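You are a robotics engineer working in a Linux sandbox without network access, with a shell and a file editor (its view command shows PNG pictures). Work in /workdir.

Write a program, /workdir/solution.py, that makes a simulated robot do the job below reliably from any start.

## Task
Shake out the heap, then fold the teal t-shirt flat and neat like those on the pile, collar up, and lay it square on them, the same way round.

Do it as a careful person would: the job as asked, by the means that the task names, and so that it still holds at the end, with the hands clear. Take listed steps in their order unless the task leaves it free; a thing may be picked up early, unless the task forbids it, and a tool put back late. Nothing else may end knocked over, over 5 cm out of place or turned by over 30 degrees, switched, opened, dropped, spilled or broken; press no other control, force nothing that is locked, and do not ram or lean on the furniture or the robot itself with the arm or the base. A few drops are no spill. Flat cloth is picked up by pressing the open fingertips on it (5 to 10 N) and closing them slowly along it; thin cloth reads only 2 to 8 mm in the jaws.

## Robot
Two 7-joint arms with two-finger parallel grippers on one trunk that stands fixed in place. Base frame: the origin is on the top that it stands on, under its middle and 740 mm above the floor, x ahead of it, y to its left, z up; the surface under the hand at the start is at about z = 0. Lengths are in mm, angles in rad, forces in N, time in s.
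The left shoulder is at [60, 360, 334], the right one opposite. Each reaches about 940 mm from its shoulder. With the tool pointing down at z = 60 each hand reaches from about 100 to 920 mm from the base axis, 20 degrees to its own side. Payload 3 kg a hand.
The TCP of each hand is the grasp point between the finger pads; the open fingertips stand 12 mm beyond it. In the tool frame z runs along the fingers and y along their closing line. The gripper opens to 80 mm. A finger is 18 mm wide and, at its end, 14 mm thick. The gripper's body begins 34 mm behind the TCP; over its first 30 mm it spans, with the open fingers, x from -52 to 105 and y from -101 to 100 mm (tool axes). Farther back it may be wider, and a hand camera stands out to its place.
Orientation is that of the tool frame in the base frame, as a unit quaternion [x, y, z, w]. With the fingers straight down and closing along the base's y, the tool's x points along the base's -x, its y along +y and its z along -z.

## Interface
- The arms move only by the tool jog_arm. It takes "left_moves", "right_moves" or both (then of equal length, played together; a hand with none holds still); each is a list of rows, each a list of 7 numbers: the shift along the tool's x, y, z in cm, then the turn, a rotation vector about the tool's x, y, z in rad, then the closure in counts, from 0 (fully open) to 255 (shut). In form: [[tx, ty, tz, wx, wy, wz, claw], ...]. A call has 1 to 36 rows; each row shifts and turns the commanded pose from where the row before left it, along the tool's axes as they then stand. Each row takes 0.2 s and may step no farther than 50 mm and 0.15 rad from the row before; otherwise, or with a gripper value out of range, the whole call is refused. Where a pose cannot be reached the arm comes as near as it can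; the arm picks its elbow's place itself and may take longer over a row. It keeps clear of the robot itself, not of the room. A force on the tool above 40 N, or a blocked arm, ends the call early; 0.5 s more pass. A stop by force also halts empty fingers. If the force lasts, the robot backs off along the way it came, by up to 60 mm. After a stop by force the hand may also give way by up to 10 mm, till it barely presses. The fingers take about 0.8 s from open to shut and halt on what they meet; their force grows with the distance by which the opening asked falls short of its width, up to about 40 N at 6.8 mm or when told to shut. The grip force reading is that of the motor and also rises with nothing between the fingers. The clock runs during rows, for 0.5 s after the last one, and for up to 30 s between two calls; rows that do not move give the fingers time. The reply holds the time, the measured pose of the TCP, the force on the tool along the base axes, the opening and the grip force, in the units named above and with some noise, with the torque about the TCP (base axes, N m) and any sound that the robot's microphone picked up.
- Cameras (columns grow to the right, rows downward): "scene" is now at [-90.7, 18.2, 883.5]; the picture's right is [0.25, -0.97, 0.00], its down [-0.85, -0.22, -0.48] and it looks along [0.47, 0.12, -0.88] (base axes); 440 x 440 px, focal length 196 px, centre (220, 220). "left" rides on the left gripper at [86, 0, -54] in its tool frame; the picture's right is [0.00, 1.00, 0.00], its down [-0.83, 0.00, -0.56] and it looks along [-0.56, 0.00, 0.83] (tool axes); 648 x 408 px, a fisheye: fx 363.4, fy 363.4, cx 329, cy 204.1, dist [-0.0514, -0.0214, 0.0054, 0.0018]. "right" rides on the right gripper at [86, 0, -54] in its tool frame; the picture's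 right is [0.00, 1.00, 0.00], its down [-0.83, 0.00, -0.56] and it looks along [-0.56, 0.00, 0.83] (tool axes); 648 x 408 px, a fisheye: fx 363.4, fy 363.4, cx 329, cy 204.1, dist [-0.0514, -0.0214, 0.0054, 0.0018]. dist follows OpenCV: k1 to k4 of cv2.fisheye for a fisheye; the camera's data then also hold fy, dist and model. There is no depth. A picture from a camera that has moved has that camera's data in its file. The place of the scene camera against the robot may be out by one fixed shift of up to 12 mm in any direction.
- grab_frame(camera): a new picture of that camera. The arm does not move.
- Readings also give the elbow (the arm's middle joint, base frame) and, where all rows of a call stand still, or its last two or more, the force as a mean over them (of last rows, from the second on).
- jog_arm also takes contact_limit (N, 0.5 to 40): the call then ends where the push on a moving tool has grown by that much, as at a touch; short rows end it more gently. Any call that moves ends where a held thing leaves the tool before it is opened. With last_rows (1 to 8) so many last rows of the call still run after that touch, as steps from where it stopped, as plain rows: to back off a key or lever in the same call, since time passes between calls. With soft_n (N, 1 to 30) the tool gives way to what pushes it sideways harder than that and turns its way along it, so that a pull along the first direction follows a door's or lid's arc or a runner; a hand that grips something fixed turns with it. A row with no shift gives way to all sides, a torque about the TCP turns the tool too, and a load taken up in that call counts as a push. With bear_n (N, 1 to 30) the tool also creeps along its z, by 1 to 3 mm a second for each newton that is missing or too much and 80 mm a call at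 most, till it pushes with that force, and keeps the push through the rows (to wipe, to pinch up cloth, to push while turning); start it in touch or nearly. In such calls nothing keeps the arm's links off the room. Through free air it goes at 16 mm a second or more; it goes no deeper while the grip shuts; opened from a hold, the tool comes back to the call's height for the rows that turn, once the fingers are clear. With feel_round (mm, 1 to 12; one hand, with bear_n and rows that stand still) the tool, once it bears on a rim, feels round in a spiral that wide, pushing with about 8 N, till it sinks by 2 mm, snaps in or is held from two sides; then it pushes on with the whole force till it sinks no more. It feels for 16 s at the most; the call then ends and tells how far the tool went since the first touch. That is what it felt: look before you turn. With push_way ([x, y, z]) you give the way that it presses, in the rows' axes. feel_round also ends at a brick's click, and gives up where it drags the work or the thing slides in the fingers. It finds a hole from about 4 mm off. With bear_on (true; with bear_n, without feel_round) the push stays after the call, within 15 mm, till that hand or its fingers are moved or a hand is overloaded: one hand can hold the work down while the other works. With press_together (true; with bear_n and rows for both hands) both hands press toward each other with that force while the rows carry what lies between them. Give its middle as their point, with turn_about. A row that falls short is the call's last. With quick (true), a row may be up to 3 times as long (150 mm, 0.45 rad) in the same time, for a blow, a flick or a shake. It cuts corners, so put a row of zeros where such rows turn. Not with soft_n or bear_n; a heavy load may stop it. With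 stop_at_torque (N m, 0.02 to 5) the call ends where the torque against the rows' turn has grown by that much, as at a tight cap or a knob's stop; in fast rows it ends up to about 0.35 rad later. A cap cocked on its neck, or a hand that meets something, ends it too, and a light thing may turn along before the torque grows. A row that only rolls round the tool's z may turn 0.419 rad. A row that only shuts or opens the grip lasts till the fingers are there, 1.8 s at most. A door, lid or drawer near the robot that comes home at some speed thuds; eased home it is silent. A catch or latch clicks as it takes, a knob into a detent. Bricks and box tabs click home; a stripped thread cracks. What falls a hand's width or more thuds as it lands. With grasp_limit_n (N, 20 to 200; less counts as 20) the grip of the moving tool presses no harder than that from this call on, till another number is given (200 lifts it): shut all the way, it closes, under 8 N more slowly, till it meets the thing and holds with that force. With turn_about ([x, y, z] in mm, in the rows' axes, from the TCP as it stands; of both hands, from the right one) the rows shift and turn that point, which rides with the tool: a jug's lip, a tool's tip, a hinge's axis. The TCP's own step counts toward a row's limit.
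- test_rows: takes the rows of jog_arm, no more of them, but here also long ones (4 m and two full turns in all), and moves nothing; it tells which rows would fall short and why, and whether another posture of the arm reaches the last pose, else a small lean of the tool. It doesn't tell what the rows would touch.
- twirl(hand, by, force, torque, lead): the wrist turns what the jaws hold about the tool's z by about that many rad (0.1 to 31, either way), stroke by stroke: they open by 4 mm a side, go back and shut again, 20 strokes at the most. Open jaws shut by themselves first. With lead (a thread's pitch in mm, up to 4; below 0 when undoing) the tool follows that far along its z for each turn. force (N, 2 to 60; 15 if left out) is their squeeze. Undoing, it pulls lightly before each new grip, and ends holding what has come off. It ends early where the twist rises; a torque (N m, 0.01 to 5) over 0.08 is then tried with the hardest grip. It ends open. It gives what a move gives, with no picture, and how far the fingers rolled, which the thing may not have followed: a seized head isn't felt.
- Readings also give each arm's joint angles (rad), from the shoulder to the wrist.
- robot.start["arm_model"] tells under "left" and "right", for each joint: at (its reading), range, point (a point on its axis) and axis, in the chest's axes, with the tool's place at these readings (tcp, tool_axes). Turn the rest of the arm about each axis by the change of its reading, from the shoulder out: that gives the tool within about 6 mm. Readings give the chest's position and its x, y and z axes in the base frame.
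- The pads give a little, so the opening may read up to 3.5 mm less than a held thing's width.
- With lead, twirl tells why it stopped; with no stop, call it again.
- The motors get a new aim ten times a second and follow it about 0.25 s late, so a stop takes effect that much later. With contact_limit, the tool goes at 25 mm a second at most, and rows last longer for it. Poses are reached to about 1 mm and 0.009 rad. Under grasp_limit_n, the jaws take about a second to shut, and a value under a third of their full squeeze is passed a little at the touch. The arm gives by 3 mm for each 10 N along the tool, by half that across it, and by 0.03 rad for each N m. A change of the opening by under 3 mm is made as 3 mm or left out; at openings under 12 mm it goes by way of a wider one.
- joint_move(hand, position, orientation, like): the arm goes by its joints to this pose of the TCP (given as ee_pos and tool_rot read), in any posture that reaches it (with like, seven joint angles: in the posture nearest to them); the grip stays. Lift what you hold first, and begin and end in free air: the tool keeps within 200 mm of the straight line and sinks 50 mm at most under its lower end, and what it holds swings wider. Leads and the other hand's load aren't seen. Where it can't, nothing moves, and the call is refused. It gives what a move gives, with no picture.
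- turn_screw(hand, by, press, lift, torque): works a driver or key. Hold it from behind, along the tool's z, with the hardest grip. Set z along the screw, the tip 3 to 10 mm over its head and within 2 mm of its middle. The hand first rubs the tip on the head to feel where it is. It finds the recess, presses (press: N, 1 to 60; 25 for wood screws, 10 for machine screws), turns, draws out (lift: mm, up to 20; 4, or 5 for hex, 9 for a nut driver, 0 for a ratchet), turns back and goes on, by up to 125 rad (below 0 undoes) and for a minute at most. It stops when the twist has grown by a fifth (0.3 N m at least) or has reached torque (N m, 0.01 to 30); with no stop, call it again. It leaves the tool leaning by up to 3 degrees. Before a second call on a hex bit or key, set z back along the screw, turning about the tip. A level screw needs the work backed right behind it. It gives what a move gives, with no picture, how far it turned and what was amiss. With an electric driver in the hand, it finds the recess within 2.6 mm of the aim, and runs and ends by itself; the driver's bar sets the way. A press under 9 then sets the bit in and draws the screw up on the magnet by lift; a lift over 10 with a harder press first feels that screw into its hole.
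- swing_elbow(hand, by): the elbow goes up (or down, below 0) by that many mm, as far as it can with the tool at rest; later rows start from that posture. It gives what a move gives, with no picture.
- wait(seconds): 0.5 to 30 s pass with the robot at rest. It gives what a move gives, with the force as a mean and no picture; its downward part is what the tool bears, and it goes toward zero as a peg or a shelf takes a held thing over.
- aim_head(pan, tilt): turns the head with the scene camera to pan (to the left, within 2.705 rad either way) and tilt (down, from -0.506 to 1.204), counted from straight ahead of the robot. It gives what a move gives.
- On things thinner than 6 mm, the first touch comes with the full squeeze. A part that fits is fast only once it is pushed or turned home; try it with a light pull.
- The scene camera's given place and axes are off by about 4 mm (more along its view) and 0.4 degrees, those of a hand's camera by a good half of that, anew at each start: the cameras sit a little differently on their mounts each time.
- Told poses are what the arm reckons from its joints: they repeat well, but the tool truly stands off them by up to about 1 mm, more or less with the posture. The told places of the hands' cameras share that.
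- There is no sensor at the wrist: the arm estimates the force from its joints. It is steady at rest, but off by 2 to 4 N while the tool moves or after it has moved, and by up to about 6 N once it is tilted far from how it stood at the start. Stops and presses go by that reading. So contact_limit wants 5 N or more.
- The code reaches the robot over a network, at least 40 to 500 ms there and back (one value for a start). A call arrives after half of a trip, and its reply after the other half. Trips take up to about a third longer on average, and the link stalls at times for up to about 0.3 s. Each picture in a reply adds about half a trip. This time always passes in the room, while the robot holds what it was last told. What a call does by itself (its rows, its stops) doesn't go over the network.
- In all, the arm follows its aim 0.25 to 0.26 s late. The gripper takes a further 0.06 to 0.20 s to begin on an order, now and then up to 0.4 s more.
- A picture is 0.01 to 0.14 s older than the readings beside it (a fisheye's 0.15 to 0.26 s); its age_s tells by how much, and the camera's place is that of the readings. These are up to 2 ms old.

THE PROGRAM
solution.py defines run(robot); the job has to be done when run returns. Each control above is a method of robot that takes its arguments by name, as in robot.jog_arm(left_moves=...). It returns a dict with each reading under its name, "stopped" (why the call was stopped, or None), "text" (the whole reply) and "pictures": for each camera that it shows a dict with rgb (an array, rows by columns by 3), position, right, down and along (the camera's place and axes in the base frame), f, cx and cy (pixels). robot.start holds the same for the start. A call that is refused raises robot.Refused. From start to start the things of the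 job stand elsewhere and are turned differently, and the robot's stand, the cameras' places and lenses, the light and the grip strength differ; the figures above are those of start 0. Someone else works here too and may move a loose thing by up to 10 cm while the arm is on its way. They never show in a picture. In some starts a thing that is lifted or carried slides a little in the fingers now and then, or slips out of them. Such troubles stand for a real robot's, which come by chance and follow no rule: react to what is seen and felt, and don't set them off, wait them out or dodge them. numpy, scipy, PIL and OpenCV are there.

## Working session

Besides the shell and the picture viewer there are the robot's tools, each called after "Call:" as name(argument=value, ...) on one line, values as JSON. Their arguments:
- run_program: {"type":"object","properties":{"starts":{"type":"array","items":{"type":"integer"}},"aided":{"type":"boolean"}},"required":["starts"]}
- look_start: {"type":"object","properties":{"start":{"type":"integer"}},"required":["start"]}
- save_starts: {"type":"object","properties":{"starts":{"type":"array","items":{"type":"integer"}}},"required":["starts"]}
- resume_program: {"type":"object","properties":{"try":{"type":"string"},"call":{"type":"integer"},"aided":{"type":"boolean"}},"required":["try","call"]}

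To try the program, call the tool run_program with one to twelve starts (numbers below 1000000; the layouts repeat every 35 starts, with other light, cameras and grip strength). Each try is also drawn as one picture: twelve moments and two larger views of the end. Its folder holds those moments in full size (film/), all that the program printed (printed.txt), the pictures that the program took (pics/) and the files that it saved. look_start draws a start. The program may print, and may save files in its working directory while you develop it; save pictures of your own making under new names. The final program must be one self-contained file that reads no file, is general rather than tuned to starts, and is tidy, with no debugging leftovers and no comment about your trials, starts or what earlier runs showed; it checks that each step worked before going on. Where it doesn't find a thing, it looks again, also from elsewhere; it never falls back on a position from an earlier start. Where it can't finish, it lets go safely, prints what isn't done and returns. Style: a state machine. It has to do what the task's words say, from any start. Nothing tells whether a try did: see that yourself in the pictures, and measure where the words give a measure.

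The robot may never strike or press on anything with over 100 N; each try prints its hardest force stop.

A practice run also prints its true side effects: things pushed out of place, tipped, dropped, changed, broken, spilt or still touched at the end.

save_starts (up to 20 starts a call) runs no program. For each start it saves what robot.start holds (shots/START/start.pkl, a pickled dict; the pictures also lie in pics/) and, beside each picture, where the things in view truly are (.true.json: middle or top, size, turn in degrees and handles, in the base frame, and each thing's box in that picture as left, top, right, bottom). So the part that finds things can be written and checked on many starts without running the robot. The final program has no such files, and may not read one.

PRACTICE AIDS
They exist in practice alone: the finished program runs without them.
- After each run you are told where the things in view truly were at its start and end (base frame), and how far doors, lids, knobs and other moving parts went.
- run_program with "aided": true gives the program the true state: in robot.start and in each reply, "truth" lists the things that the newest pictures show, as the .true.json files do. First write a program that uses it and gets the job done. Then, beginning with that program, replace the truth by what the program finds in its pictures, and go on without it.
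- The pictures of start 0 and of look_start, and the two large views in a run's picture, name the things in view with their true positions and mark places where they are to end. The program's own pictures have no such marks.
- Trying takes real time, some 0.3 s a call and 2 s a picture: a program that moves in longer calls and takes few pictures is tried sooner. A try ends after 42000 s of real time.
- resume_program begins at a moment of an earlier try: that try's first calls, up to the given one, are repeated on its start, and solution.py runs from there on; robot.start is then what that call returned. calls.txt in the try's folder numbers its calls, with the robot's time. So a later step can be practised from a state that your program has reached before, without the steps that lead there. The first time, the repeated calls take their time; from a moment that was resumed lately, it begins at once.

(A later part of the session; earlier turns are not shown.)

```bash
cd /workdir; cat src/c_model.py src/d_arms.py
```

```text
# ---------------------------------------------------------------- what the arms can do
# A pose is (x, y, z, yaw, lean, roll). With all angles 0 the fingers point down and close along y;
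# lean tilts the tool about its closing line, camera upward, and roll tilts it across that line.

SHOULDER = {hand: np.array([60.0, 360.0 * SIDE[hand], 334.0]) for hand in HANDS}
UPPER_ARM, FOREARM, WRIST_OFFSET, WRIST_TO_TCP = 327, 393, 88, 207
WRIST_REACH = (180, 715)
TWIST_RANGE = (-2.07, 3.64)
COLUMNS = ((0, 0, 450, 38), (60, 360, 334, 72), (60, -360, 334, 72))  # post and shoulders: x, y, top, radius
LEANS = (0.0, 0.2, 0.4, -0.17)
HAND_BALLS = np.array([[0, 0, -145, 52], [0, 0, -95, 50], [0, 68, -66, 42], [0, -68, -66, 42],
                       [78, 0, -62, 36], [0, 0, -12, 28]], float)
BALL_RADII = np.r_[75, 72, 62, 58, 58, 56, 56, HAND_BALLS[:, 3]]
HAND_UNDERSIDE = np.array([[0, 100, -34], [0, -100, -34], [-45, 0, -34], [100, 0, -34], [0, 30, 10], [0, -30, 10]], float)
CAMERA_MOUNT = np.array([86, 0, -54.0])
ENOUGH = 40


def tool_axes(poses):
    """The tool's x, y and z in the base frame, as rows."""
    yaw, lean, roll = (np.asarray(poses, float)[..., i, None] for i in (3, 4, 5))
    ahead = np.concatenate([np.cos(yaw), np.sin(yaw), 0 * yaw], -1)
    across = np.concatenate([-np.sin(yaw), np.cos(yaw), 0 * yaw], -1)
    up = np.array([0, 0, 1.0])
    x, z = up * np.sin(lean) - ahead * np.cos(lean), -ahead * np.sin(lean) - up * np.cos(lean)
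    return np.stack([x, across * np.cos(roll) + z * np.sin(roll), z * np.cos(roll) - across * np.sin(roll)], -2)


def twist_of(hand, poses):
    """How far the last joint has the tool turned, counted toward the other arm."""
    return -SIDE[hand] * (poses[..., 3] - bearing(poses[..., :2] - SHOULDER[hand][:2]))


def arm_shape(hand, poses, obstacle):
    """Centres of balls that cover the arm in these poses, and its slack to its limits in mm."""
    axes = tool_axes(poses)
    tcp, fingers, shoulder = poses[..., :3], axes[..., 2, :], SHOULDER[hand]
    flange = tcp - WRIST_TO_TCP * fingers
    out = flange - shoulder
    wrist = flange - WRIST_OFFSET * unit(out - (out * fingers).sum(-1, keepdims=True) * fingers)
    span = norm(wrist - shoulder)
    way = unit(wrist - shoulder)
    left = unit(np.cross([0, 0, 1.0], out))
    along = np.clip((span ** 2 + UPPER_ARM ** 2 - FOREARM ** 2) / (2 * span), -UPPER_ARM, UPPER_ARM)[..., None]
    elbow = shoulder + along * way + np.sqrt(UPPER_ARM ** 2 - along ** 2) * np.cross(way, left)
    bulge = -SIDE[hand] * left
    links = [shoulder + 0 * elbow, elbow, 0.67 * elbow + 0.33 * wrist, 0.33 * elbow + 0.67 * wrist + 40 * bulge,
             wrist, wrist + 72 * bulge, flange]
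    balls = np.concatenate([np.stack(links, -2), tcp[..., None, :] + HAND_BALLS[:, :3] @ axes], -2)
    twist = twist_of(hand, poses)
    limits = [span - WRIST_REACH[0], 2 * (WRIST_REACH[1] - span),
              200 * (twist - TWIST_RANGE[0]), 200 * (TWIST_RANGE[1] - twist),
              obstacle(tcp[..., None, :] + HAND_UNDERSIDE @ axes).min(-1)]
    for x, y, top, radius in COLUMNS:
        away = np.hypot(norm(balls[..., :2] - (x, y)), np.maximum(balls[..., 2] - top, 0)) - BALL_RADII - radius
        limits.append(away[..., len(links) - 1 if (x, y) == tuple(shoulder[:2]) else 1:].min(-1))
    return balls, np.min(limits, 0)


def clearance(balls, others):
    squares = (balls ** 2).sum(-1)[..., :, None] + (others ** 2).sum(-1)[..., None, :] - 2 * balls @ others.swapaxes(-1, -2)
    return (np.sqrt(np.maximum(squares, 0)) - BALL_RADII[:, None] - BALL_RADII).min((-1, -2))


def stroke(*stops):
    """Way points of one grip, each given as (place, height, direction of the closing line, [roll])."""
    rows = [np.broadcast_arrays(place[..., 0], place[..., 1], height, closing, roll[0] if roll else 0.0)
            for place, height, closing, *roll in stops]
    return np.stack(np.broadcast_arrays(*(np.stack(row, -1) for row in rows)), -2)


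def ways_to_hold(hand, path, turns, obstacle, held):
    """Each way of turning and leaning the hand along a stroke, as (poses, balls, slack, cost)."""
    for turn in turns:
        yaw = path[..., 3] + turn - np.pi / 2
        if held is None:
            twists = twist_of(hand, np.concatenate([path[..., :3], yaw[..., None]], -1))
            off_middle = -SIDE[hand] * ((twists.max(-1) + twists.min(-1)) / 2 - np.mean(TWIST_RANGE))
            half_turns = [-np.floor(off_middle / np.pi) - more for more in (0, 1)]
        else:
            half_turns = [np.round((held[3] - yaw[..., 0]) / np.pi)]
        for half_turn, lean in itertools.product(half_turns, LEANS):
            flip = np.pi * half_turn[..., None]
            angles = np.stack(np.broadcast_arrays(yaw + flip, lean, path[..., 4] * np.cos(flip)), -1)
            poses = np.concatenate([path[..., :3], angles], -1)
            balls, slack = arm_shape(hand, poses, obstacle)
            cost = 12 * abs(lean) + 5 * abs(turn) + abs(twist_of(hand, poses) - 0.5).mean(-1)
            yield poses, balls, np.minimum(slack.min(-1), ENOUGH), cost


def best_hold(paths, obstacle, turns=None, hands=None, held=None):
    """The best hands, turns and leans for strokes that are played together, for many candidates.

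    Gives a score for each candidate (about the least slack in mm) and each hand's poses, which
    are NaN for a hand that takes no part. turns lists for each stroke by what angles its closing
    line may be changed; held gives the present poses of hands that already hold the cloth.
    """
    best = np.full(len(paths[0]), -np.inf)
    chosen = {hand: np.full(paths[0].shape[:-1] + (6,), np.nan) for hand in HANDS}
    for order in [hands] if hands else itertools.permutations(HANDS, len(paths)):
        options = [list(ways_to_hold(hand, path, free, obstacle, held[hand] if held else None))
                   for hand, path, free in zip(order, paths, turns or [[0]] * 2)]
        for choice in itertools.product(*options):
            poses, balls, slacks, costs = zip(*choice)
            score = np.min(slacks, 0) - sum(costs)
            hopeful = np.flatnonzero(score > best)
            if len(order) == 2 and len(hopeful):
                apart = clearance(balls[0][hopeful], balls[1][hopeful]).min(-1)
                score[hopeful] = np.minimum(score[hopeful], apart - sum(costs)[hopeful])
            better = score > best
            best[better] = score[better]
            for hand in HANDS:
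                chosen[hand][better] = poses[order.index(hand)][better] if hand in order else np.nan
    return best, chosen


def search(room_for, arms_for, angles):
    """Frames on the table with their scores, best first: a coarse sweep, then tries round the best."""
    frames = np.array(list(itertools.product(np.arange(60, 780, 20), np.arange(-480, 480, 20), angles)))
    frames = frames[np.argsort(-room_for(frames))[:700]]
    scores = room_for(frames) + arms_for(frames)
    random = np.random.default_rng(0)
    for spread in (16, 8):
        best = np.repeat(frames[np.argsort(-scores)[:25]], 10, 0)
        tries = best + random.normal(0, (spread, spread, spread / 200), best.shape)
        frames, scores = np.r_[frames, tries], np.r_[scores, room_for(tries) + arms_for(tries)]
    order = np.argsort(-scores)
    return frames[order], scores[order]


# ---------------------------------------------------------------- moving the arms

PARKED = {hand: np.array([340, 540 * SIDE[hand], 380, 0.3 * SIDE[hand], 0, 0]) for hand in HANDS}
SHUT = 255


def claw_for(opening):
    return round(SHUT * (1 - opening / 80))


def route(hand, start, goal, bulge):
    """Poses from start to goal in a sweep round the shoulder, bulging (outward, upward) half way."""
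    ends = np.array([start, goal], float)
    offsets = ends[:, :2] - SHOULDER[hand][:2]
    ends[:, :2] = np.c_[norm(offsets), bearing(offsets)]
    share = np.linspace(0, 1, 13)[:, None]
    poses = ends[0] + share * (ends[1] - ends[0]) + 4 * share * (1 - share) * [bulge[0], 0, bulge[1], 0, 0, 0]
    poses[:, :2] = SHOULDER[hand][:2] + poses[:, :1] * heading(poses[:, 1])
    return poses


def padded(poses, before, after):
    return np.pad(poses, ((before, after), (0, 0)), "edge")


class Arms:
    def __init__(self, robot, obstacle):
        self.robot, self.obstacle = robot, obstacle
        self.reading = robot.start
        self.pose = {hand: self.measured(hand) for hand in HANDS}
        self.claw = {hand: 0 for hand in HANDS}

    def measured(self, hand):
        place = np.array(self.reading[hand + "_ee_pos"], float)
        x, y, _ = Rotation.from_quat(self.reading[hand + "_tool_rot"]).as_matrix().T
        about = bearing(place - SHOULDER[hand]) + SIDE[hand] * self.reading[hand + "_joint angles"][6]
        lean = np.arcsin(x[2])
        return np.r_[place, about + wrap(bearing(-x) - about), lean, np.arcsin(np.clip(-y[2] / np.cos(lean), -1, 1))]

    def holds(self, hand):
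        return self.claw[hand] == SHUT and self.reading[hand + "_width"] > 0.7

    def play(self, paths, claws=None, **options):
        """Go through these poses, one a row, and check that the last is reached."""
        count = len(next(iter(paths.values())))
        moves = {}
        for hand, path in paths.items():
            poses = np.vstack([self.pose[hand], path])
            axes = tool_axes(poses)
            shifts = np.einsum("nij,nj->ni", axes[:-1], np.diff(poses[:, :3], axis=0)) / 10
            turns = Rotation.from_matrix(axes[:-1] @ axes[1:].swapaxes(1, 2)).as_rotvec()
            closures = np.broadcast_to(self.claw[hand] if claws is None else claws, count)
            moves[hand] = [[*map(float, row), int(closure)] for row, closure in zip(np.c_[shifts, turns], closures)]
        for first in range(0, count, 36):
            last = min(first + 36, count) - 1
            self.reading = self.robot.jog_arm(**{hand + "_moves": moves[hand][first:last + 1] for hand in paths}, **options)
            astray = False
            for hand, path in paths.items():
                now = self.measured(hand)
                self.claw[hand] = moves[hand][last][6]
                self.pose[hand] = np.r_[now[:3], path[last][3:]]
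                astray |= "bear_n" not in options and norm(now[:3] - path[last][:3]) > 15
                astray |= norm(wrap(now[3:] - path[last][3:])) > 0.07
            if self.reading["stopped"] or astray:
                self.pose.update({hand: self.measured(hand) for hand in paths})
                raise Trouble(self.reading["stopped"] or "a hand fell short of its way")

    def move(self, stops, claw=None, step=46.0, rest=0):
        """Go through way points at a steady pace, both hands in time with each other."""
        stops = np.array([np.vstack([self.pose[hand], way]) for hand, way in stops.items()]), list(stops)
        (ways, hands), legs = stops, np.diff(stops[0], axis=1)
        rows = np.maximum(norm(legs[..., :3]) / step, abs(legs[..., 3:]).sum(-1) / 0.14).max(0)
        clock = np.r_[0, np.cumsum(rows + 1e-6)]
        ticks = np.linspace(0, clock[-1], int(np.ceil(clock[-1])) + 1)[1:]
        paths = {hand: padded(np.stack([np.interp(ticks, clock, column) for column in way.T], -1), 0, rest)
                 for hand, way in zip(hands, ways)}
        self.play(paths, claw)

    def travel(self, goals, claw=None):
        """Bring empty hands to these poses by a way that keeps the arms clear of each other."""
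        routes = {}
        for hand in HANDS:
            start = self.pose[hand]
            if hand not in goals:
                routes[hand] = [start[None]]
                continue
            routes[hand] = [route(hand, start, goals[hand], bulge) for bulge in ((0, 0), (0, 70), (70, 40), (0, 220))]
            routes[hand].append(np.r_[route(hand, start, PARKED[hand], (0, 70)), route(hand, PARKED[hand], goals[hand], (0, 70))])
        best, best_score = None, -np.inf
        for left, right in itertools.product(routes["left"], routes["right"]):
            for waits in ((0, 0), (len(right), 0), (0, len(left))):
                total = max(len(left) + waits[0], len(right) + waits[1])
                ways = {hand: padded(way, wait, total - wait - len(way)) for hand, way, wait in zip(HANDS, (left, right), waits)}
                (left_balls, left_slack), (right_balls, right_slack) = (arm_shape(h, ways[h], self.obstacle) for h in HANDS)
                slack = np.minimum(np.minimum(left_slack, right_slack), clearance(left_balls, right_balls))
                slack -= np.minimum(np.linspace(slack[0], slack[-1], total), ENOUGH) - ENOUGH
                length = np.max([norm(np.diff(way[:, :3], axis=0)) for way in ways.values()], 0).sum()
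                score = min(slack.min(), ENOUGH - 1) - length / 60
                if score > best_score:
                    best, best_score = ways, score
        self.move({hand: best[hand] for hand in goals}, claw)

    def pinch(self, stops, opening):
        """Come down on the cloth from the first way point to the second, press and close along it."""
        claw = claw_for(opening)
        self.travel({hand: stops[hand][0] if hand in stops else PARKED[hand]
                     for hand in HANDS if not self.holds(hand)})
        self.move({hand: way[1:2] for hand, way in stops.items()}, claw, step=30.0)
        claws = [claw, claw, *np.linspace(claw, SHUT, 4)[1:], SHUT]
        self.play({hand: np.tile(self.pose[hand], (len(claws), 1)) for hand in stops}, claws, bear_n=7)
        self.check_hold(stops)

    def check_hold(self, hands):
        for hand in hands:
            if not self.holds(hand):
                raise Trouble(f"the {hand} hand has no cloth")

    def let_go(self, stops, opening=28):
        """Open the fingers a little and leave by these way points."""
        self.play({hand: self.pose[hand][None] for hand in stops}, claw_for(opening))
        self.move(stops, step=35.0)
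```

```bash
cd /workdir; cat src/e_job.py; cat dev/debug.py dev/build.sh dev/exp.py
```

```text
# ---------------------------------------------------------------- strokes with the cloth
# Each takes an array of frames and gives the way points of one grip for each of them.

PRESS = 16       # height of the TCP when the fingertips just meet flat cloth
CLEAR = 110      # height at which a hand is clear of it
STRIP_WIDTH = 184
PACKET_LENGTH = 222
GATHERED = 16    # cloth that a pinch takes up and gives back when it opens
CUFF_SPAN = 440
PILE_TOP = 51
TUNE = dict(carry_inset=10, carry_gap=44, carry_roll=0.0, carry_drag=0, hem_step=46.0, hem_drag=0, half_across=70)


def flip_stroke(frames, start, end, closing, land, parts):
    """Pinch at start, carry the cloth over in an arch to end and leave it there."""
    start, end, closing = to_world(frames, *start), to_world(frames, *end), frames[:, 2] + closing
    half = (end - start) / 2
    arch = [(start + half * (1 - np.cos(t)), PRESS + (land - PRESS) * t / np.pi + 0.65 * norm(half) * np.sin(t), closing)
            for t in np.linspace(0, np.pi, parts + 1)]
    beyond = end + 18 * unit(half)
    return stroke((start, CLEAR, closing), *arch, (beyond, land + 25, closing), (beyond, CLEAR, closing))


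def side_strokes(frames, sign, corner, sleeve, crease, parts=3):
    """Fold one side in about a crease; corner and sleeve are (along, out to that side)."""
    return [flip_stroke(frames, (along, sign * out), (along, sign * (2 * crease - out + GATHERED)), np.pi / 2, land, parts)
            for (along, out), land in ((corner, 26), (sleeve, 32))]


def side_turns(sign):
    return [(0, sign * np.pi / 4, np.pi / 2), (0, -sign * np.pi / 4, np.pi / 2)]


def half_strokes(frames, grips, crease, parts=4):
    """Fold the hem up about a crease; grips are (along, across)."""
    return [flip_stroke(frames, (along, across), (2 * crease - along - GATHERED, across), 0, 42, parts)
            for along, across in grips]


def lay_strokes(frames, grips, closing, lift, start, end, signs):
    """Take two grips from where they are, let the cloth hang between them and lay it out.

    start and end are (along, height, half span) in the frames, signs the side of each grip.
    """
    middle, line = np.mean(grips, 0), bearing(grips[0] - grips[1])
    turn = wrap(frames[:, 2] + signs[0] * np.pi / 2 - line)
    over = to_world(frames, start[0], 0)
    stops = [(middle + share * (over - middle), height, line + share * turn,
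              (1 - share) * norm(grips[0] - grips[1]) / 2 + share * start[2], share * turn)
             for share, height in ((0.15, 0.4 * lift), (0.45, 0.85 * lift), (0.75, lift), (1, lift))]
    for share in (0, 0.33, 0.67, 1):
        along, height, span = np.add(start, share * np.subtract(end, start))
        stops.append((to_world(frames, along, 0), height, line + turn, span, turn))
    strokes = []
    for grip, angle, side in zip(grips, closing, (1, -1)):
        way = [(place + side * np.asarray(span)[..., None] * heading(across), height, angle + turned)
               for place, height, across, span, turned in stops]
        away = way[-1][0] + 20 * np.sign(end[0] - start[0]) * heading(frames[:, 2])
        strokes.append(stroke((grip, CLEAR, angle), (grip, PRESS, angle), *way,
                              (away, 50, angle + turn), (away, CLEAR, angle + turn)))
    return strokes


def hem_strokes(frames, grips, closing, signs):
    span = min(norm(grips[0] - grips[1]), BODY_WIDTH - 26) / 2
    return lay_strokes(frames, grips, closing, 480, (BODY_LENGTH + 20, 440, span), (14, 22, span), signs)


def hem_turns():
    return [(0, -np.pi / 4, np.pi / 2), (0, np.pi / 4, np.pi / 2)]


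# ---------------------------------------------------------------- the job

class Job:
    def __init__(self, robot):
        self.robot = robot
        self.arms = Arms(robot, self.above_pile)
        self.pile = None          # frame: its middle, pointing from the collar to the fold
        self.pile_size = None
        self.pile_gear = None
        self.table = self.room = None
        self.places = None        # frames where the shirt can be folded, and their scores
        self.where = None         # about where the shirt is
        self.cloth = None         # the last look at it
        self.frame = None         # its frame, once it lies flat
        self.creases = {}         # sides that are folded in: sign -> half width
        self.hem_lays = 0
        self.missing = "the shirt is not folded"

    # ------------------------------------------------------------ looking

    def above_pile(self, points):
        """How far points of a hand are clear of the pile, which gives a little."""
        if self.pile is None:
            return points[..., 2]
        beside = abs(to_frame(self.pile, points[..., :2])) - np.divide(self.pile_size, 2)
        return 2 * np.maximum(beside.max(-1), points[..., 2] - PILE_TOP + 4)

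    def room_at(self, points):
        return self.table.sample(self.room, points)

    def photograph(self, centre, height):
        """A picture from above a place, by a hand that holds nothing."""
        arms, options = self.arms, []
        free = [hand for hand in HANDS if not arms.holds(hand)]
        for hand, yaw, lower, aside in itertools.product(free, (0, 0.4, -0.4), (0, 60, 120), (0, 80, 160)):
            pose = np.array([centre[0] + 25, centre[1] + aside * SIDE[hand], height - lower, yaw, 0.45, 0])
            pose[:3] -= CAMERA_MOUNT @ tool_axes(pose)
            other = OTHER[hand]
            balls, slack = arm_shape(hand, pose, self.above_pile)
            others, _ = arm_shape(other, PARKED[other] if other in free else arms.pose[other], self.above_pile)
            cost = 10 * abs(yaw) + (lower + aside) / 8 + norm(pose[:3] - arms.pose[hand][:3]) / 200
            options.append((min(slack, clearance(balls, others), ENOUGH) - cost, hand, pose))
        _, hand, pose = max(options, key=lambda option: option[0])
        arms.travel({h: pose if h == hand else PARKED[h] for h in free}, claw=0)
        return self.robot.grab_frame(camera=hand)["pictures"][hand]

    def overview(self):
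        """The whole table in the scene camera, with the arms out of the way."""
        self.arms.travel(PARKED, claw=0)
        self.robot.aim_head(pan=0.0, tilt=0.95)
        return [self.robot.grab_frame(camera="scene")["pictures"]["scene"]]

    def shirt_in(self, cameras, centre, reach, step=2.0):
        """The largest piece of teal that is not the pile, or None."""
        plan = Plan(cameras, centre, reach, 5.0, step)
        corners = box(self.pile, *np.add(self.pile_size, 24))
        hidden = [corners]
        for camera in cameras:
            eye = np.asarray(camera["position"])
            hidden.append(eye[:2] + (corners - eye[:2]) * (eye[2] - 5) / (eye[2] - PILE_TOP))
        pile = plan.inside(cv2.convexHull(np.vstack(hidden).astype(np.float32))[:, 0])
        plan.orange &= ~pile
        blobs = plan.blobs(plan.teal & ~pile & (self.room_at(plan.points) > -150), 2500)
        return Cloth(plan, blobs[0]) if blobs else None

    def look(self, height=600, whole=True):
        """Look at the shirt; again from elsewhere if it is not, or not wholly, in the picture."""
        cameras, centre = [], self.where
        for _ in range(3):
            cameras.append(self.photograph(centre, height))
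            cloth = self.shirt_in(cameras, self.where, 430)
            if cloth is None:
                if not whole:
                    break
                afar = self.shirt_in(self.overview(), (400, 0), 800, 5.0)
                if afar is None:
                    break
                cameras, centre, self.where = [], afar.middle, afar.middle
                continue
            cut = cloth.mask & cloth.plan.grown(~cloth.plan.seen, 6)
            if not whole or not cut.any():
                break
            centre = (cloth.middle + cloth.plan.points[cut].mean(0)) / 2
        if cloth is None:
            raise Trouble("the shirt is not to be seen")
        self.cloth, self.where = cloth, (cloth.outline.min(0) + cloth.outline.max(0)) / 2
        return cloth

    def measure_pile(self, near):
        for _ in range(2):
            plan = Plan([self.photograph(near, 450)], near, 300, PILE_TOP - 12, 1.5)
            gear = find_gear(plan, near, 220)
            blobs = [] if gear is None else [plan.hull(blob) for blob in plan.blobs(plan.teal, 12000)]
            blobs = [blob for blob in blobs if plan.sample(blob, gear)]
            if blobs:
                near = plan.points[blobs[0]].mean(0)
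                frame, length, width = fit_box(plan.outline(blobs[0]), bearing(gear - near))
                if 190 < length < 260 and 150 < width < 220 and plan.seen[plan.grown(blobs[0], 6)].all():
                    self.pile, self.pile_size, self.pile_gear = frame, (length, width), gear
                    return
        raise Trouble("the pile is not to be seen")

    # ------------------------------------------------------------ choosing places and hands

    def fit(self, frames, points, margins):
        """0 if these points of each frame lie that far inside the bare table, else below 0."""
        points = np.r_[points, np.multiply(points, (1, -1))]
        room = self.room_at(to_world(frames[:, None], *points.T))
        middle = to_world(frames, points[:, 0].mean(), 0)
        return (np.minimum(room - np.tile(margins, 2), 0).min(-1) + 0.05 * np.minimum(room - 30, 0).sum(-1)
                - 0.03 * norm(middle - (400, 0)))

    def choose(self, paths, least=-15, **options):
        """The best candidate among strokes, as its number and the poses of the hands that take part."""
        bonus = options.pop("bonus", 0)
        scores, poses = best_hold(paths, self.above_pile, **options)
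        best = np.argmax(scores + bonus)
        if scores[best] < least:
            raise Trouble("the arms cannot reach")
        return best, {hand: way[best] for hand, way in poses.items() if not np.isnan(way[best]).any()}

    def find_places(self):
        """Where the shirt can be laid flat so that every fold is in reach."""
        shape = [(0, 0), (0, 80), (0, 160), (125, 160), (ARMPIT, 195), CUFF, (380, 160), (BODY_LENGTH, 50)]
        margins = (10, 15, 15, -10, -15, -10, -30, -30)

        def arms_for(frames):
            lay = [stroke(*[(to_world(frames, along, across), height, frames[:, 2]) for along, height in ((450, 440), (230, 230), (14, 22))])
                   for across in (146, -146)]
            scores = [best_hold(lay, self.above_pile)[0],
                      best_hold(half_strokes(frames, [(10, 70), (10, -70)], 210), self.above_pile)[0]]
            for sign in (1, -1):
                strokes = side_strokes(frames, sign, (14, 146), (335, 195), STRIP_WIDTH / 2)
                scores.append(best_hold(strokes, self.above_pile, side_turns(sign))[0])
            return np.min(scores, 0) + 0.05 * np.sum(scores, 0)

        frames, scores = search(lambda frames: self.fit(frames, shape, margins), arms_for, np.radians(np.arange(0, 360, 10)))
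        self.places = frames[:400], scores[:400]

    # ------------------------------------------------------------ the states

    def survey(self):
        """Find the pile, the heap and the free part of the table."""
        self.table = plan = Plan(self.overview(), (400, 0), 800, 0.0, 5.0)
        blobs = [blob for blob in plan.blobs(plan.teal, 8000) if 100 < plan.points[blob].mean(0)[0] < 800][:2]
        if len(blobs) < 2:
            raise Trouble("the heap and the pile are not both to be seen")
        heap, pile = sorted(blobs, key=lambda blob: plan.area(plan.orange & plan.hull(blob)))
        self.where = plan.points[heap].mean(0)
        self.measure_pile(plan.points[pile].mean(0))
        self.room = find_room(plan, heap)
        self.find_places()
        return self.assess

    def assess(self):
        """See how far the shirt lies open, and go on from there."""
        self.creases = {}
        cloth = self.look()
        frame, misfit = cloth.find_hem()
        if misfit > 8:
            return self.pick_up
        self.frame = cloth.squared(frame, {1: BODY_WIDTH / 2, -1: BODY_WIDTH / 2})
        shoulders = cloth.end(self.frame, 1, (-130, -90, 90, 130)) - (385, 405, 405, 385)
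        short = max(BODY_LENGTH - cloth.collar(self.frame)[:, 0].min(), -shoulders.min())
        if cloth.print_shows or misfit > 6.5 or short > 14 + 6 * self.hem_lays:
            return self.lay_flat
        return self.fold_side

    def pick_up(self):
        """Pinch the tip that sticks out farthest."""
        cloth = self.cloth
        reach = norm(cloth.outline - cloth.middle) + np.minimum(self.room_at(cloth.outline), 0)
        hand = "right" if self.pile[1] > 0 else "left"
        for _ in range(4):
            tip, way = cloth.tip(reach)
            grip = (tip - 22 * way)[None]
            path = stroke((grip, 170, bearing(way)), (grip, PRESS, bearing(way)), (grip, 330, bearing(way)))
            for hands in ([hand], [OTHER[hand]]):
                scores, poses = best_hold([path], self.above_pile, [(0, 0.5, -0.5)], hands)
                if scores[0] > 0:
                    self.arms.pinch({hands[0]: poses[hands[0]][0]}, 40)
                    self.tip_way = bearing(way)
                    return self.shake
            reach[norm(cloth.outline - tip) < 60] = -np.inf
        raise Trouble("no tip of the shirt is in reach")

    def shake(self):
        """Shake the shirt out from one hand and draw it along the table, so that its far tip shows."""
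        arms = self.arms
        hand = next(hand for hand in HANDS if arms.holds(hand))
        held = arms.pose[hand]
        closing = self.tip_way + wrap(held[3] + np.pi / 2 - self.tip_way, np.pi)

        def draw(frames):
            along = closing + wrap(frames[:, 2] + np.pi - closing)
            return stroke((held[:2], 250, closing), (frames[:, :2], 540, along), (frames[:, :2], 480, along),
                          (to_world(frames, 200, 0), 305, along), (to_world(frames, 400, 0), 130, along))

        def arms_for(frames):
            line = draw(frames)
            tip = stroke(*[(to_world(frames, 60, across), PRESS, frames[:, 2]) for across in (0, -80, 0, 80, 0)])
            drawn = best_hold([line], self.above_pile, hands=[hand], held=arms.pose)[0]
            met = best_hold([line[:, [-1] * 5], tip], self.above_pile, [[0], (0, 0.6, -0.6)], [hand, OTHER[hand]])[0]
            return np.minimum(drawn, met) - 8 * abs(wrap(frames[:, 2] - SIDE[hand] * np.pi / 2))

        shape = [(10, 0), (50, 90), (180, 90), (320, 60)]
        frames, _ = search(lambda frames: self.fit(frames, shape, (20, 20, 0, 0)), arms_for,
                           SIDE[hand] * np.pi / 2 + np.radians(np.arange(-60, 61, 15)))
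        way = self.choose([draw(frames[:1])], hands=[hand], held=arms.pose)[1][hand]
        arms.travel({OTHER[hand]: PARKED[OTHER[hand]]}, claw=0)
        arms.move({hand: way[:2]})
        arms.play({hand: way[1] + np.outer([70, 0, 70, 0, 70, 0, 0, 0], (0, 0, 1, 0, 0, 0))}, quick=True)
        arms.check_hold([hand])
        arms.move({hand: way[2:]})
        self.where = to_world(frames[0], 100, 0)
        return self.spread

    def spread(self):
        """Take the far tip as well, spread the shirt between both hands and lay it down."""
        arms = self.arms
        holder = next(hand for hand in HANDS if arms.holds(hand))
        hand, held = OTHER[holder], arms.pose[holder]
        cloth = self.look(430, whole=False)
        line = np.r_[held[:2], bearing((cloth.middle if cloth.gear is None else cloth.gear) - held[:2])]
        along, across = to_frame(line, cloth.outline).T
        tip, way = cloth.tip(along - 0.3 * abs(across))
        grip = (tip - 16 * way)[None]
        path = stroke((grip, CLEAR, bearing(way)), (grip, PRESS, bearing(way)))
        kept = stroke(*[(held[None, :2], held[2], held[3] + np.pi / 2)] * 2)
        _, stops = self.choose([kept, path], turns=[[0], (0, 0.6, -0.6)], hands=[holder, hand])
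        arms.pinch({hand: stops[hand]}, 40)

        grips = [arms.pose[hand][:2] for hand in HANDS]
        closing = [arms.pose[hand][3] + np.pi / 2 for hand in HANDS]

        def strokes(frames):
            span = CUFF_SPAN / 2
            return [path[:, 2:] for path in lay_strokes(frames, grips, closing, 380, (-27, 320, span), (310, 35, span - 10), (-1, 1))]

        def arms_for(frames):
            corners = [stroke((to_world(frames, 14, across), PRESS, frames[:, 2])) for across in (146, -146)]
            return np.minimum(best_hold(strokes(frames), self.above_pile, hands=HANDS, held=arms.pose)[0],
                              best_hold(corners, self.above_pile, hem_turns())[0])

        shape = [(0, 0), (0, 160), (100, 160), (200, 160), (290, 200)]
        frames, _ = search(lambda frames: self.fit(frames, shape, (35, 35, 10, -10, -20)), arms_for, np.radians(np.arange(100, 270, 10)))
        _, stops = self.choose(strokes(frames[:1]), hands=HANDS, held=arms.pose)
        self.lay(stops)
        self.where = to_world(frames[0], 170, 0)
        return self.assess

    def lay(self, stops, step=46.0):
        """Lift the shirt until it hangs still, lay it out and let go."""
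        self.arms.move({hand: way[:4] for hand, way in stops.items()}, rest=3)
        self.arms.check_hold(stops)
        self.arms.move({hand: way[4:-2] for hand, way in stops.items()}, step=step)
        self.arms.let_go({hand: way[-2:] for hand, way in stops.items()})

    def hem_corner(self, sign):
        """Where to pinch the hem's corner on one side, in the shirt's frame."""
        local = to_frame(self.frame, self.cloth.outline)
        local = local[local[:, 0] < 120]
        return local[np.argmax(sign * local[:, 1] - local[:, 0])] + (14, -14 * sign)

    def lay_flat(self):
        """Hang the shirt from the corners of its hem and lay it out flat, chest down."""
        self.hem_lays += 1
        grips = [to_world(self.frame, *self.hem_corner(sign)) for sign in (1, -1)]
        signs = (-1, 1) if self.cloth.print_shows else (1, -1)
        frames, scores = self.places
        try:
            best, stops = self.choose(hem_strokes(frames, grips, [self.frame[2]] * 2, signs), turns=hem_turns(), bonus=scores)
        except Trouble:
            return self.pick_up
        self.arms.pinch(stops, 36)
        self.lay({hand: way[2:] for hand, way in stops.items()}, TUNE["hem_step"])
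        self.where = to_world(frames[best], BODY_LENGTH / 2, 0)
        return self.assess

    def flip(self, stops, opening):
        self.arms.pinch(stops, opening)
        self.arms.move({hand: way[2:-2] for hand, way in stops.items()}, step=32.0)
        self.arms.check_hold(stops)
        self.arms.let_go({hand: way[-2:] for hand, way in stops.items()})

    def fold_side(self):
        """Fold one side of the body in, with its sleeve."""
        cloth, frame = self.cloth, self.frame
        sign = -next(iter(self.creases)) if self.creases else 1 if heading(frame[2] + np.pi / 2) @ (self.pile - frame)[:2] > 0 else -1
        crease = STRIP_WIDTH / 2
        if self.creases:
            crease += np.clip(crease - self.creases[-sign], -8, 8)
        local = to_frame(frame, cloth.outline) * (1, sign)
        sleeve = local[np.argmax(local[:, 1] + 0.7 * local[:, 0])] - (14, 16)
        strokes = side_strokes(frame[None], sign, self.hem_corner(sign) * (1, sign), sleeve, crease, 10)
        self.flip(self.choose(strokes, turns=side_turns(sign))[1], 36)

        cloth = self.look()
        self.creases[sign] = crease
        open_sides = {side: BODY_WIDTH / 2 for side in (1, -1) if side not in self.creases}
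        self.frame = cloth.squared(frame, open_sides or self.creases)
        edge = cloth.side(self.frame, sign, np.arange(30, 380, 10))
        self.creases[sign] = np.median(edge)
        if abs(self.creases[sign] - crease) > 22 or edge.max() > self.creases[sign] + 25:
            raise Trouble("a side did not fold straight")
        return self.fold_side if open_sides else self.fold_half

    def fold_half(self):
        """Fold the hem up to the shoulders."""
        cloth, frame = self.cloth, self.frame
        crease = cloth.collar(frame)[:, 0].max() - PACKET_LENGTH
        grips = []
        for sign in (1, -1):
            across = sign * (np.median(cloth.side(frame, sign, (25, 35, 45))) - 20)
            grips.append((cloth.end(frame, -1, [across])[0] + 12, across))
        self.flip(self.choose(half_strokes(frame[None], grips, crease, 14), turns=[(0, 0.4, -0.4)] * 2)[1], 42)
        self.where = to_world(frame, crease + PACKET_LENGTH / 2, 0)
        self.measure_pile(self.pile[:2])
        cloth = self.look(450)
        self.frame, length, width = fit_box(cloth.outline, frame[2])
        self.packet = length, width
        if abs(length - PACKET_LENGTH) > 30 or abs(width - STRIP_WIDTH) > 35:
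            raise Trouble("the hem did not fold straight")
        self.missing = "the folded shirt is not on the pile"
        return self.carry

    def carry(self):
        """Lift the folded shirt by the middle of its fold and lay it on the pile, collar first."""
        frame, pile = self.frame, self.pile
        edge = np.median(self.cloth.end(frame, -1, (-10, 0, 10))) + TUNE["carry_inset"]
        far = self.pile_size[0] / 2 - 12
        turns = wrap(pile[2] - frame[2]) + np.array([0, 2 * np.pi, -2 * np.pi])
        start, closing = frame[2] + 0 * turns, frame[2] + turns
        lifted, over = to_world(frame, edge + 170, 0), to_world(pile, far - 235 - TUNE["carry_drag"], 0)
        roll = TUNE["carry_roll"]
        path = stroke((to_world(frame, edge, 0), CLEAR, start), (to_world(frame, edge, 0), 26, start),
                      (to_world(frame, edge + 60, 0), 140, start), (lifted, 320, start),
                      (0.67 * lifted + 0.33 * over, 330, start + turns / 3), (0.33 * lifted + 0.67 * over, 330, start + 2 * turns / 3),
                      (over, 320, closing), (over, PILE_TOP + 215, closing),
                      (to_world(pile, far - 110 - TUNE["carry_drag"], 0), PILE_TOP + 140, closing, roll / 2),
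                      (to_world(pile, far - 20, 0), PILE_TOP + 50, closing, roll), (to_world(pile, far, 0), PILE_TOP + 26, closing, roll),
                      (to_world(pile, far + 20, 0), PILE_TOP + 50, closing, roll), (to_world(pile, far + 20, 0), PILE_TOP + 130, closing))
        _, stops = self.choose([path], bonus=-abs(turns))
        self.arms.pinch(stops, TUNE["carry_gap"])
        self.arms.move({hand: way[2:7] for hand, way in stops.items()}, step=36.0, rest=3)
        self.arms.check_hold(stops)
        self.arms.move({hand: way[7:-2] for hand, way in stops.items()}, step=28.0)
        self.arms.let_go({hand: way[-2:] for hand, way in stops.items()}, 36)
        return self.check

    def check(self):
        self.photograph(self.pile[:2], 450)
        self.photograph(self.pile[:2] - (0, 260), 260)
        self.missing = None
        return None

    def recover(self):
        """After trouble: open the hands low over the table, lift them clear and begin with a new look."""
        arms = self.arms
        holding = [hand for hand in HANDS if arms.holds(hand)]
        high = [hand for hand in holding if arms.pose[hand][2] > 200]
        hand = high[0] if high else None
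        loose = [other for other in HANDS if other != hand]
        arms.let_go({other: np.r_[arms.pose[other][:2], max(arms.pose[other][2], 150), arms.pose[other][3:]][None] for other in loose}, 40)
        if hand:
            self.tip_way = arms.pose[hand][3] + np.pi / 2
            return self.shake
        return self.survey if self.places is None else self.assess


def run(robot):
    job = Job(robot)
    state, reason = job.survey, "too many tries"
    for _ in range(MOST_STEPS):
        try:
            state = state()
        except (Trouble, robot.Refused) as trouble:
            state, reason = job.recover, str(trouble)
        if state is None:
            break
    if job.missing:
        print(f"Not done: {job.missing} ({reason}).")


# ================= development only
import os, time, traceback, json, pickle
LOG = open("log.txt", "w", buffering=1)
np.set_printoptions(precision=2, suppress=True, linewidth=200)
def log(*a): print(*a, file=LOG)
START = int(os.environ.get("START") or os.getcwd().split("start")[-1].split("_")[0])
class Spy:
    def __init__(s, r): s.r = r; s.start = r.start; s.Refused = r.Refused; s.n = 0
    def __getattr__(s, name):
        f = getattr(s.r, name)
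        def g(**kw):
            t = time.time(); r = f(**kw); s.n += 1
            if name == "jog_arm":
                hs = [h for h in HANDS if h + "_moves" in kw]
                extra = {k: r[k] for k in r if k not in s.start and "joints allow" not in k and k != "truth" and "mean force" not in k}
                log("   %d jog" % s.n, len(kw[hs[0] + "_moves"]), "real %.0f" % (time.time() - t), "t", r["time"], r["stopped"] or "",
                    *[(h[0], np.round(r[h + "_ee_pos"]).astype(int).tolist(), r[h + "_width"], np.round(r[h + "_force"]).astype(int).tolist()) for h in hs], extra or "")
            else:
                log("   %d" % s.n, name, kw, *[{k: v for k, v in t.items() if k != "name"} for t in r.get("truth", []) if t["name"] == "teal t-shirt"])
            return r
        return g
_best_hold = best_hold
def best_hold(paths, *a, **k):
    r = _best_hold(paths, *a, **k)
    if len(paths[0]) <= 3: log("   hold", r[0], {h: p[np.argmax(r[0])][min(1, p.shape[1] - 1)] for h, p in r[1].items() if not np.isnan(p[np.argmax(r[0])]).any()})
    return r
_search = search
def search(*a):
    t = time.process_time(); r = _search(*a); log("   search", r[0][0], r[1][0].round(1), "cpu %.1f" % (time.process_time() - t)); return r
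_choose = Job.choose
def choose(s, paths, *a, **k):
    r = _choose(s, paths, *a, **k)
    if len(paths[0]) > 3: log("   chose", s.places[0][r[0]], s.places[1][r[0]].round(1), {h: p[1] for h, p in r[1].items()})
    return r
Job.choose = choose
def setup(job): return job.survey
def stop(job, state, history): return False
exec(open("/workdir/dev/exp.py").read())
def run(robot):
    job = Job(Spy(robot)); history = []
    state = setup(job); t0 = time.time()
    for _ in range(MOST_STEPS):
        log("STATE", state.__name__, "call", job.robot.n, "t", job.arms.reading["time"], "real %.0f" % (time.time() - t0)); history.append(state.__name__)
        try:
            pickle.dump({k: v for k, v in job.__dict__.items() if k not in ("robot", "arms", "cloth", "table")}, open("job_%03d.pkl" % job.robot.n, "wb"))
            state = state()
        except (Trouble, robot.Refused) as trouble:
            log("TROUBLE", trouble); state = job.recover; history.append("!" + str(trouble)[:40])
        except Exception:
            log(traceback.format_exc()); history.append("CRASH"); break
        log("   pile", job.pile, job.pile_size and np.round(job.pile_size), "frame", job.frame, "creases", {k: round(float(v)) for k, v in job.creases.items()}, np.round(getattr(job, "packet", 0)))
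        if state is None or stop(job, state, history): break
    print(" ".join(history))
#!/bin/bash
# build.sh [final]
cd /workdir
cat src/a_head.py src/b_vision.py src/c_model.py src/d_arms.py src/e_job.py > solution.py
if [ "$1" != final ]; then python3 - <<'PY'
d=open('/workdir/dev/debug.py').read().replace('exec(open("/workdir/dev/exp.py").read())',open('/workdir/dev/exp.py').read())
open('/workdir/solution.py','a').write(d)
PY
fi
python3 -m py_compile solution.py && rm -rf __pycache__
```

```bash
cd /workdir; cat dev/mock.py dev/view.py dev/geo.py; ls runs; for s in 1 2 6 20; do python3 dev/mock.py $s; done 2>&1 | tail -30
```

```text
"""Kinematic stand-in with synthetic pictures, to catch program errors before a real try."""
import sys, os, pickle, json, runpy, inspect, numpy as np, cv2
sys.path.insert(0,'/workdir/dev')
from kin import *
import geo
class Refused(Exception): pass
def W(F,pts):
    pts=np.array(pts,float); c,s=np.cos(F[2]),np.sin(F[2]); return F[:2]+pts@np.array([[c,s],[-s,c]])
def sym(h): return list(h)+[(a,-b) for a,b in h[::-1]]
HALF=[(0,160),(250,160),(250,195),(325,225),(385,150),(412,70),(432,50),(418,0)]
FOLDED=[(0,92),(405,92),(412,70),(432,50),(418,0)]
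class Mock:
    Refused=Refused
    def __init__(s,i):
        s.start=pickle.load(open(f'/workdir/shots/{i}/start.pkl','rb'))
        T=json.load(open(f'/workdir/shots/{i}/pics/000_scene.true.json'))['things']
        P=[t for t in T if t['name'].startswith('folded')]
        s.pile=np.array([*P[0]['centre'][:2],np.radians(P[0]['yaw']-90)]) if P else np.array([300,170,0.05])
        s.bg=geo.top(s.start['pictures']['scene'],-300,1100,-900,900,res=2)
        f=s.bg.astype(float); m=cv2.dilate(((f[...,1]-f[...,0])>0.12*(f[...,1]+f[...,0])).astype(np.uint8),np.ones((15,15),np.uint8))
        c=T[0]['centre']; q=s.px(np.array(c[:2])); wood=np.median(s.bg[q[1]+70:q[1]+90,q[0]-20:q[0]+20].reshape(-1,3),0)
        k=np.zeros_like(m); cv2.circle(k,tuple(map(int,q)),95,1,-1); s.bg[(m>0)&(k>0)]=wood
        cv2.fillPoly(s.bg,[s.px(W(s.pile,sym([(-150,125),(190,125)])))],(110,115,125))
        tip=np.array(T[0]['own_corners'][2][:2]); F=np.r_[c[:2],np.arctan2(*(tip-c[:2])[::-1])]
        s.shirt=W(F,[(130,0),(70,70),(0,85),(-100,40),(-90,-50),(0,-85),(70,-60)])
        s.p={h:np.array(s.start[h+'_ee_pos']) for h in ('left','right')}
        s.r={h:Rot.from_quat(s.start[h+'_tool_rot']) for h in s.p}
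        s.q={h:np.array(s.start[h+'_joint angles']) for h in s.p}
        s.w={h:80. for h in s.p}; s.t=0; s.sides=[]; s.onpile=False
    def px(s,p): return np.stack([(900-p[...,1])/2,(1100-p[...,0])/2],-1).round().astype(np.int32)
    def reply(s):
        d=dict(s.start); d['time']=round(s.t,1); d['pictures']={}
        for h in s.p:
            d[h+'_ee_pos']=s.p[h].round(1).tolist(); d[h+'_tool_rot']=s.r[h].as_quat().tolist(); d[h+'_width']=round(s.w[h]); d[h+'_joint angles']=s.q[h].tolist()
        return d
    def jog_arm(s,left_moves=None,right_moves=None,quick=False,**kw):
        if left_moves and right_moves: assert len(left_moves)==len(right_moves)
        for h,m in (('left',left_moves),('right',right_moves)):
            if not m: continue
            assert 1<=len(m)<=36; n=len(m); json.dumps(m); bad=0
            for row in m:
                k=3 if quick else 1
                assert np.linalg.norm(row[:3])<=5*k+1e-6 and np.linalg.norm(row[3:6])<=0.15*k+1e-6 and 0<=row[6]<=255,row
                s.p[h]=s.p[h]+s.r[h].apply(np.array(row[:3])*10); s.r[h]=s.r[h]*Rot.from_rotvec(row[3:6]); s.w[h]=max(3.,80*(1-row[6]/255))
                s.q[h],e,a=ik(h,s.p[h],s.r[h],s.q[h],it=12)
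                if e>8 or a>0.05: bad=(s.p[h].round(),round(e),round(a,2),s.q[h].round(2))
            if bad: print('!!! SHORT',h,bad)
        for fr in inspect.stack():
            L=fr.frame.f_locals; fn=fr.function
            if fn=='shake' and 'frames' in L: s.shirt=W(L['frames'][0],[(55,0),(110,60),(300,70),(400,10),(300,-60),(110,-70)])
            if fn=='spread' and 'frames' in L: s.shirt=W(L['frames'][0],sym([(0,160),(250,160),(260,215),(330,230),(345,50)]))
            if fn=='lay_flat' and 'best' in L: s.F=L['frames'][L['best']]; s.shirt=W(s.F,sym(HALF)); s.sides=[]
            if fn=='fold_side' and 'sign' in L and kw.get('bear_n'):
                s.sides.append(L['sign']); a,b=(FOLDED if k in s.sides else HALF for k in (1,-1)); s.shirt=W(s.F,list(a)+[(x,-y) for x,y in b[::-1]])
            if fn=='fold_half' and kw.get('bear_n'): s.shirt=W(s.F,sym([(210,92)]+FOLDED[1:]))
            if fn=='carry' and kw.get('bear_n'): s.shirt=None
        s.t+=0.2*n+0.8
        return s.reply()
    def grab_frame(s,camera):
        s.t+=0.3
        c=dict(s.start['pictures'][camera])
        if camera!='scene':
            R=s.r[camera]; c.update(position=s.p[camera]+R.apply([86,0,-54]),right=R.apply([0,1,0]),down=R.apply([-.83,0,-.558]),along=R.apply([-.558,0,.83]))
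        im=s.bg.copy(); eye=np.array(c['position']); up=lambda p,z: eye[:2]+(p-eye[:2])*eye[2]/(eye[2]-z)
        if s.shirt is not None: cv2.fillPoly(im,[s.px(up(s.shirt,5))],(45,115,120))
        z=40 if s.shirt is not None else 62
        cv2.fillPoly(im,[s.px(up(W(s.pile,sym([(-111,45),(-92,91),(108,91)])),z))],(45,115,120))
        cv2.circle(im,tuple(map(int,s.px(up(W(s.pile,[(50,-12)])[0],z+11)))),20,(220,160,50),-1)
        H,Wd=c['rgb'].shape[:2]; u,v=np.meshgrid((np.arange(Wd)-c['cx'])/c['f'],(np.arange(H)-c['cy'])/c.get('fy',c['f']))
        if camera!='scene':
            td=np.hypot(u,v)+1e-9; t=td.copy(); k=c['dist']
            for _ in range(8): t=td/(1+k[0]*t**2+k[1]*t**4+k[2]*t**6+k[3]*t**8)
            u,v=u/td*np.tan(t),v/td*np.tan(t)
        d=u[...,None]*np.array(c['right'])+v[...,None]*np.array(c['down'])+np.array(c['along'])
        P=eye+d*(eye[2]/np.maximum(-d[...,2:],1e-3))
        c['rgb']=cv2.remap(im,((900-P[...,1])/2).astype(np.float32),((1100-P[...,0])/2).astype(np.float32),cv2.INTER_LINEAR)
        return dict(stopped=None,pictures={camera:c})
    def aim_head(s,pan,tilt): s.t+=1; return s.reply()
    def wait(s,seconds): s.t+=seconds; return s.reply()
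if __name__=='__main__':
    for i in sys.argv[1:]:
        os.makedirs(f'/tmp/mock{i}',exist_ok=True); os.chdir(f'/tmp/mock{i}'); os.environ['START']=i; print(i,end=': ')
        runpy.run_path('/workdir/solution.py')['run'](Mock(int(i)%35))
import sys, json, glob, re, numpy as np, cv2
sys.path.insert(0,'/workdir/dev')
from geo import *
from PIL import Image, ImageDraw
def load(f):
    c=json.load(open(f[:-4]+'.json')); c['rgb']=np.array(Image.open(f).convert('RGB')); return c
def pics(run,cam=''):
    return sorted(f for f in glob.glob(f'{run}/pics/*{cam}.png') if re.match(r'\d+_',f.split('/')[-1]))
def runs(n): return sorted(glob.glob(f'/workdir/runs/{int(n):03d}_*'),key=lambda s:int(re.search(r'start(\d+)',s).group(1)))
def grid(ims,cols,out='/tmp/a.png',labels=None,scale=1):
    ims=[Image.fromarray(i) if isinstance(i,np.ndarray) else i for i in ims]
    if scale!=1: ims=[i.resize((int(i.width*scale),int(i.height*scale)),Image.BICUBIC) for i in ims]
    w=max(i.width for i in ims); h=max(i.height for i in ims)
    W=Image.new('RGB',(w*cols,h*((len(ims)+cols-1)//cols)))
    for k,i in enumerate(ims):
        i=i.copy()
        if labels: ImageDraw.Draw(i).text((3,3),str(labels[k]),fill='red',font_size=16)
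        W.paste(i,(w*(k%cols),h*(k//cols)))
    W.save(out)
import numpy as np, cv2
def project(cam,P):
    P=np.asarray(P,float); d=P-np.asarray(cam['position'])
    x=d@np.asarray(cam['right']); y=d@np.asarray(cam['down']); z=d@np.asarray(cam['along'])
    if cam.get('model')=='fisheye':
        r=np.hypot(x,y)+1e-9; t=np.arctan2(r,z); k=cam['dist']
        td=t*(1+k[0]*t**2+k[1]*t**4+k[2]*t**6+k[3]*t**8)
        u=cam['cx']+cam['f']*td*x/r; v=cam['cy']+cam.get('fy',cam['f'])*td*y/r
        bad=t>1.15
    else:
        zz=np.maximum(z,1e-6); u=cam['cx']+cam['f']*x/zz; v=cam['cy']+cam['f']*y/zz; bad=z<=1
    return np.stack([np.where(bad,-1e4,u),np.where(bad,-1e4,v)],-1)
def top(cam,x0=-300,x1=900,y0=-800,y1=800,res=2.0,z=0):
    xs=np.arange(x1,x0,-res); ys=np.arange(y1,y0,-res)
    X,Y=np.meshgrid(xs,ys,indexing='ij')
    uv=project(cam,np.stack([X,Y,np.full_like(X,z)],-1)).astype(np.float32)
    return cv2.remap(cam['rgb'],uv[...,0],uv[...,1],cv2.INTER_CUBIC)
002_start1
004_start0
005_start0
005_start16
005_start3
005_start7
006_start0
006_start10
006_start15
006_start16
006_start18
006_start24
006_start3
006_start34
006_start4
006_start6
006_start7
006_start9
007_start0
007_start14
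007_start15
007_start16
007_start17
007_start19
007_start23
007_start25
007_start3
007_start34
007_start5
007_start7
008_start1
008_start11
008_start12
008_start15
008_start17
008_start2
008_start20
008_start21
008_start26
008_start27
008_start33
008_start6
1: survey assess pick_up shake spread !the arms cannot reach recover assess pick_up shake spread !the arms cannot reach recover assess pick_up shake spread !the arms cannot reach recover assess pick_up shake spread !the arms cannot reach recover assess pick_up shake spread !the arms cannot reach recover assess pick_up shake spread !the arms cannot reach recover assess pick_up shake spread !the arms cannot reach recover assess pick_up shake spread !the arms cannot reach
2: !!! SHORT right (array([ 338., -330.,  105.]), 18, 0.02, array([-0.14, -0.16,  0.29,  3.  ,  0.18,  0.38,  0.15]))
survey assess pick_up shake spread !the arms cannot reach recover assess pick_up shake spread !the arms cannot reach recover assess pick_up shake spread !the arms cannot reach recover assess pick_up shake spread !the arms cannot reach recover assess pick_up shake spread !the arms cannot reach recover assess pick_up shake spread !the arms cannot reach recover assess pick_up shake spread !the arms cannot reach recover assess pick_up shake spread !the arms cannot reach
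6: survey assess pick_up shake spread assess lay_flat assess fold_side fold_side fold_half carry check
20: survey assess pick_up shake spread assess lay_flat assess fold_side fold_side fold_half carry check
```

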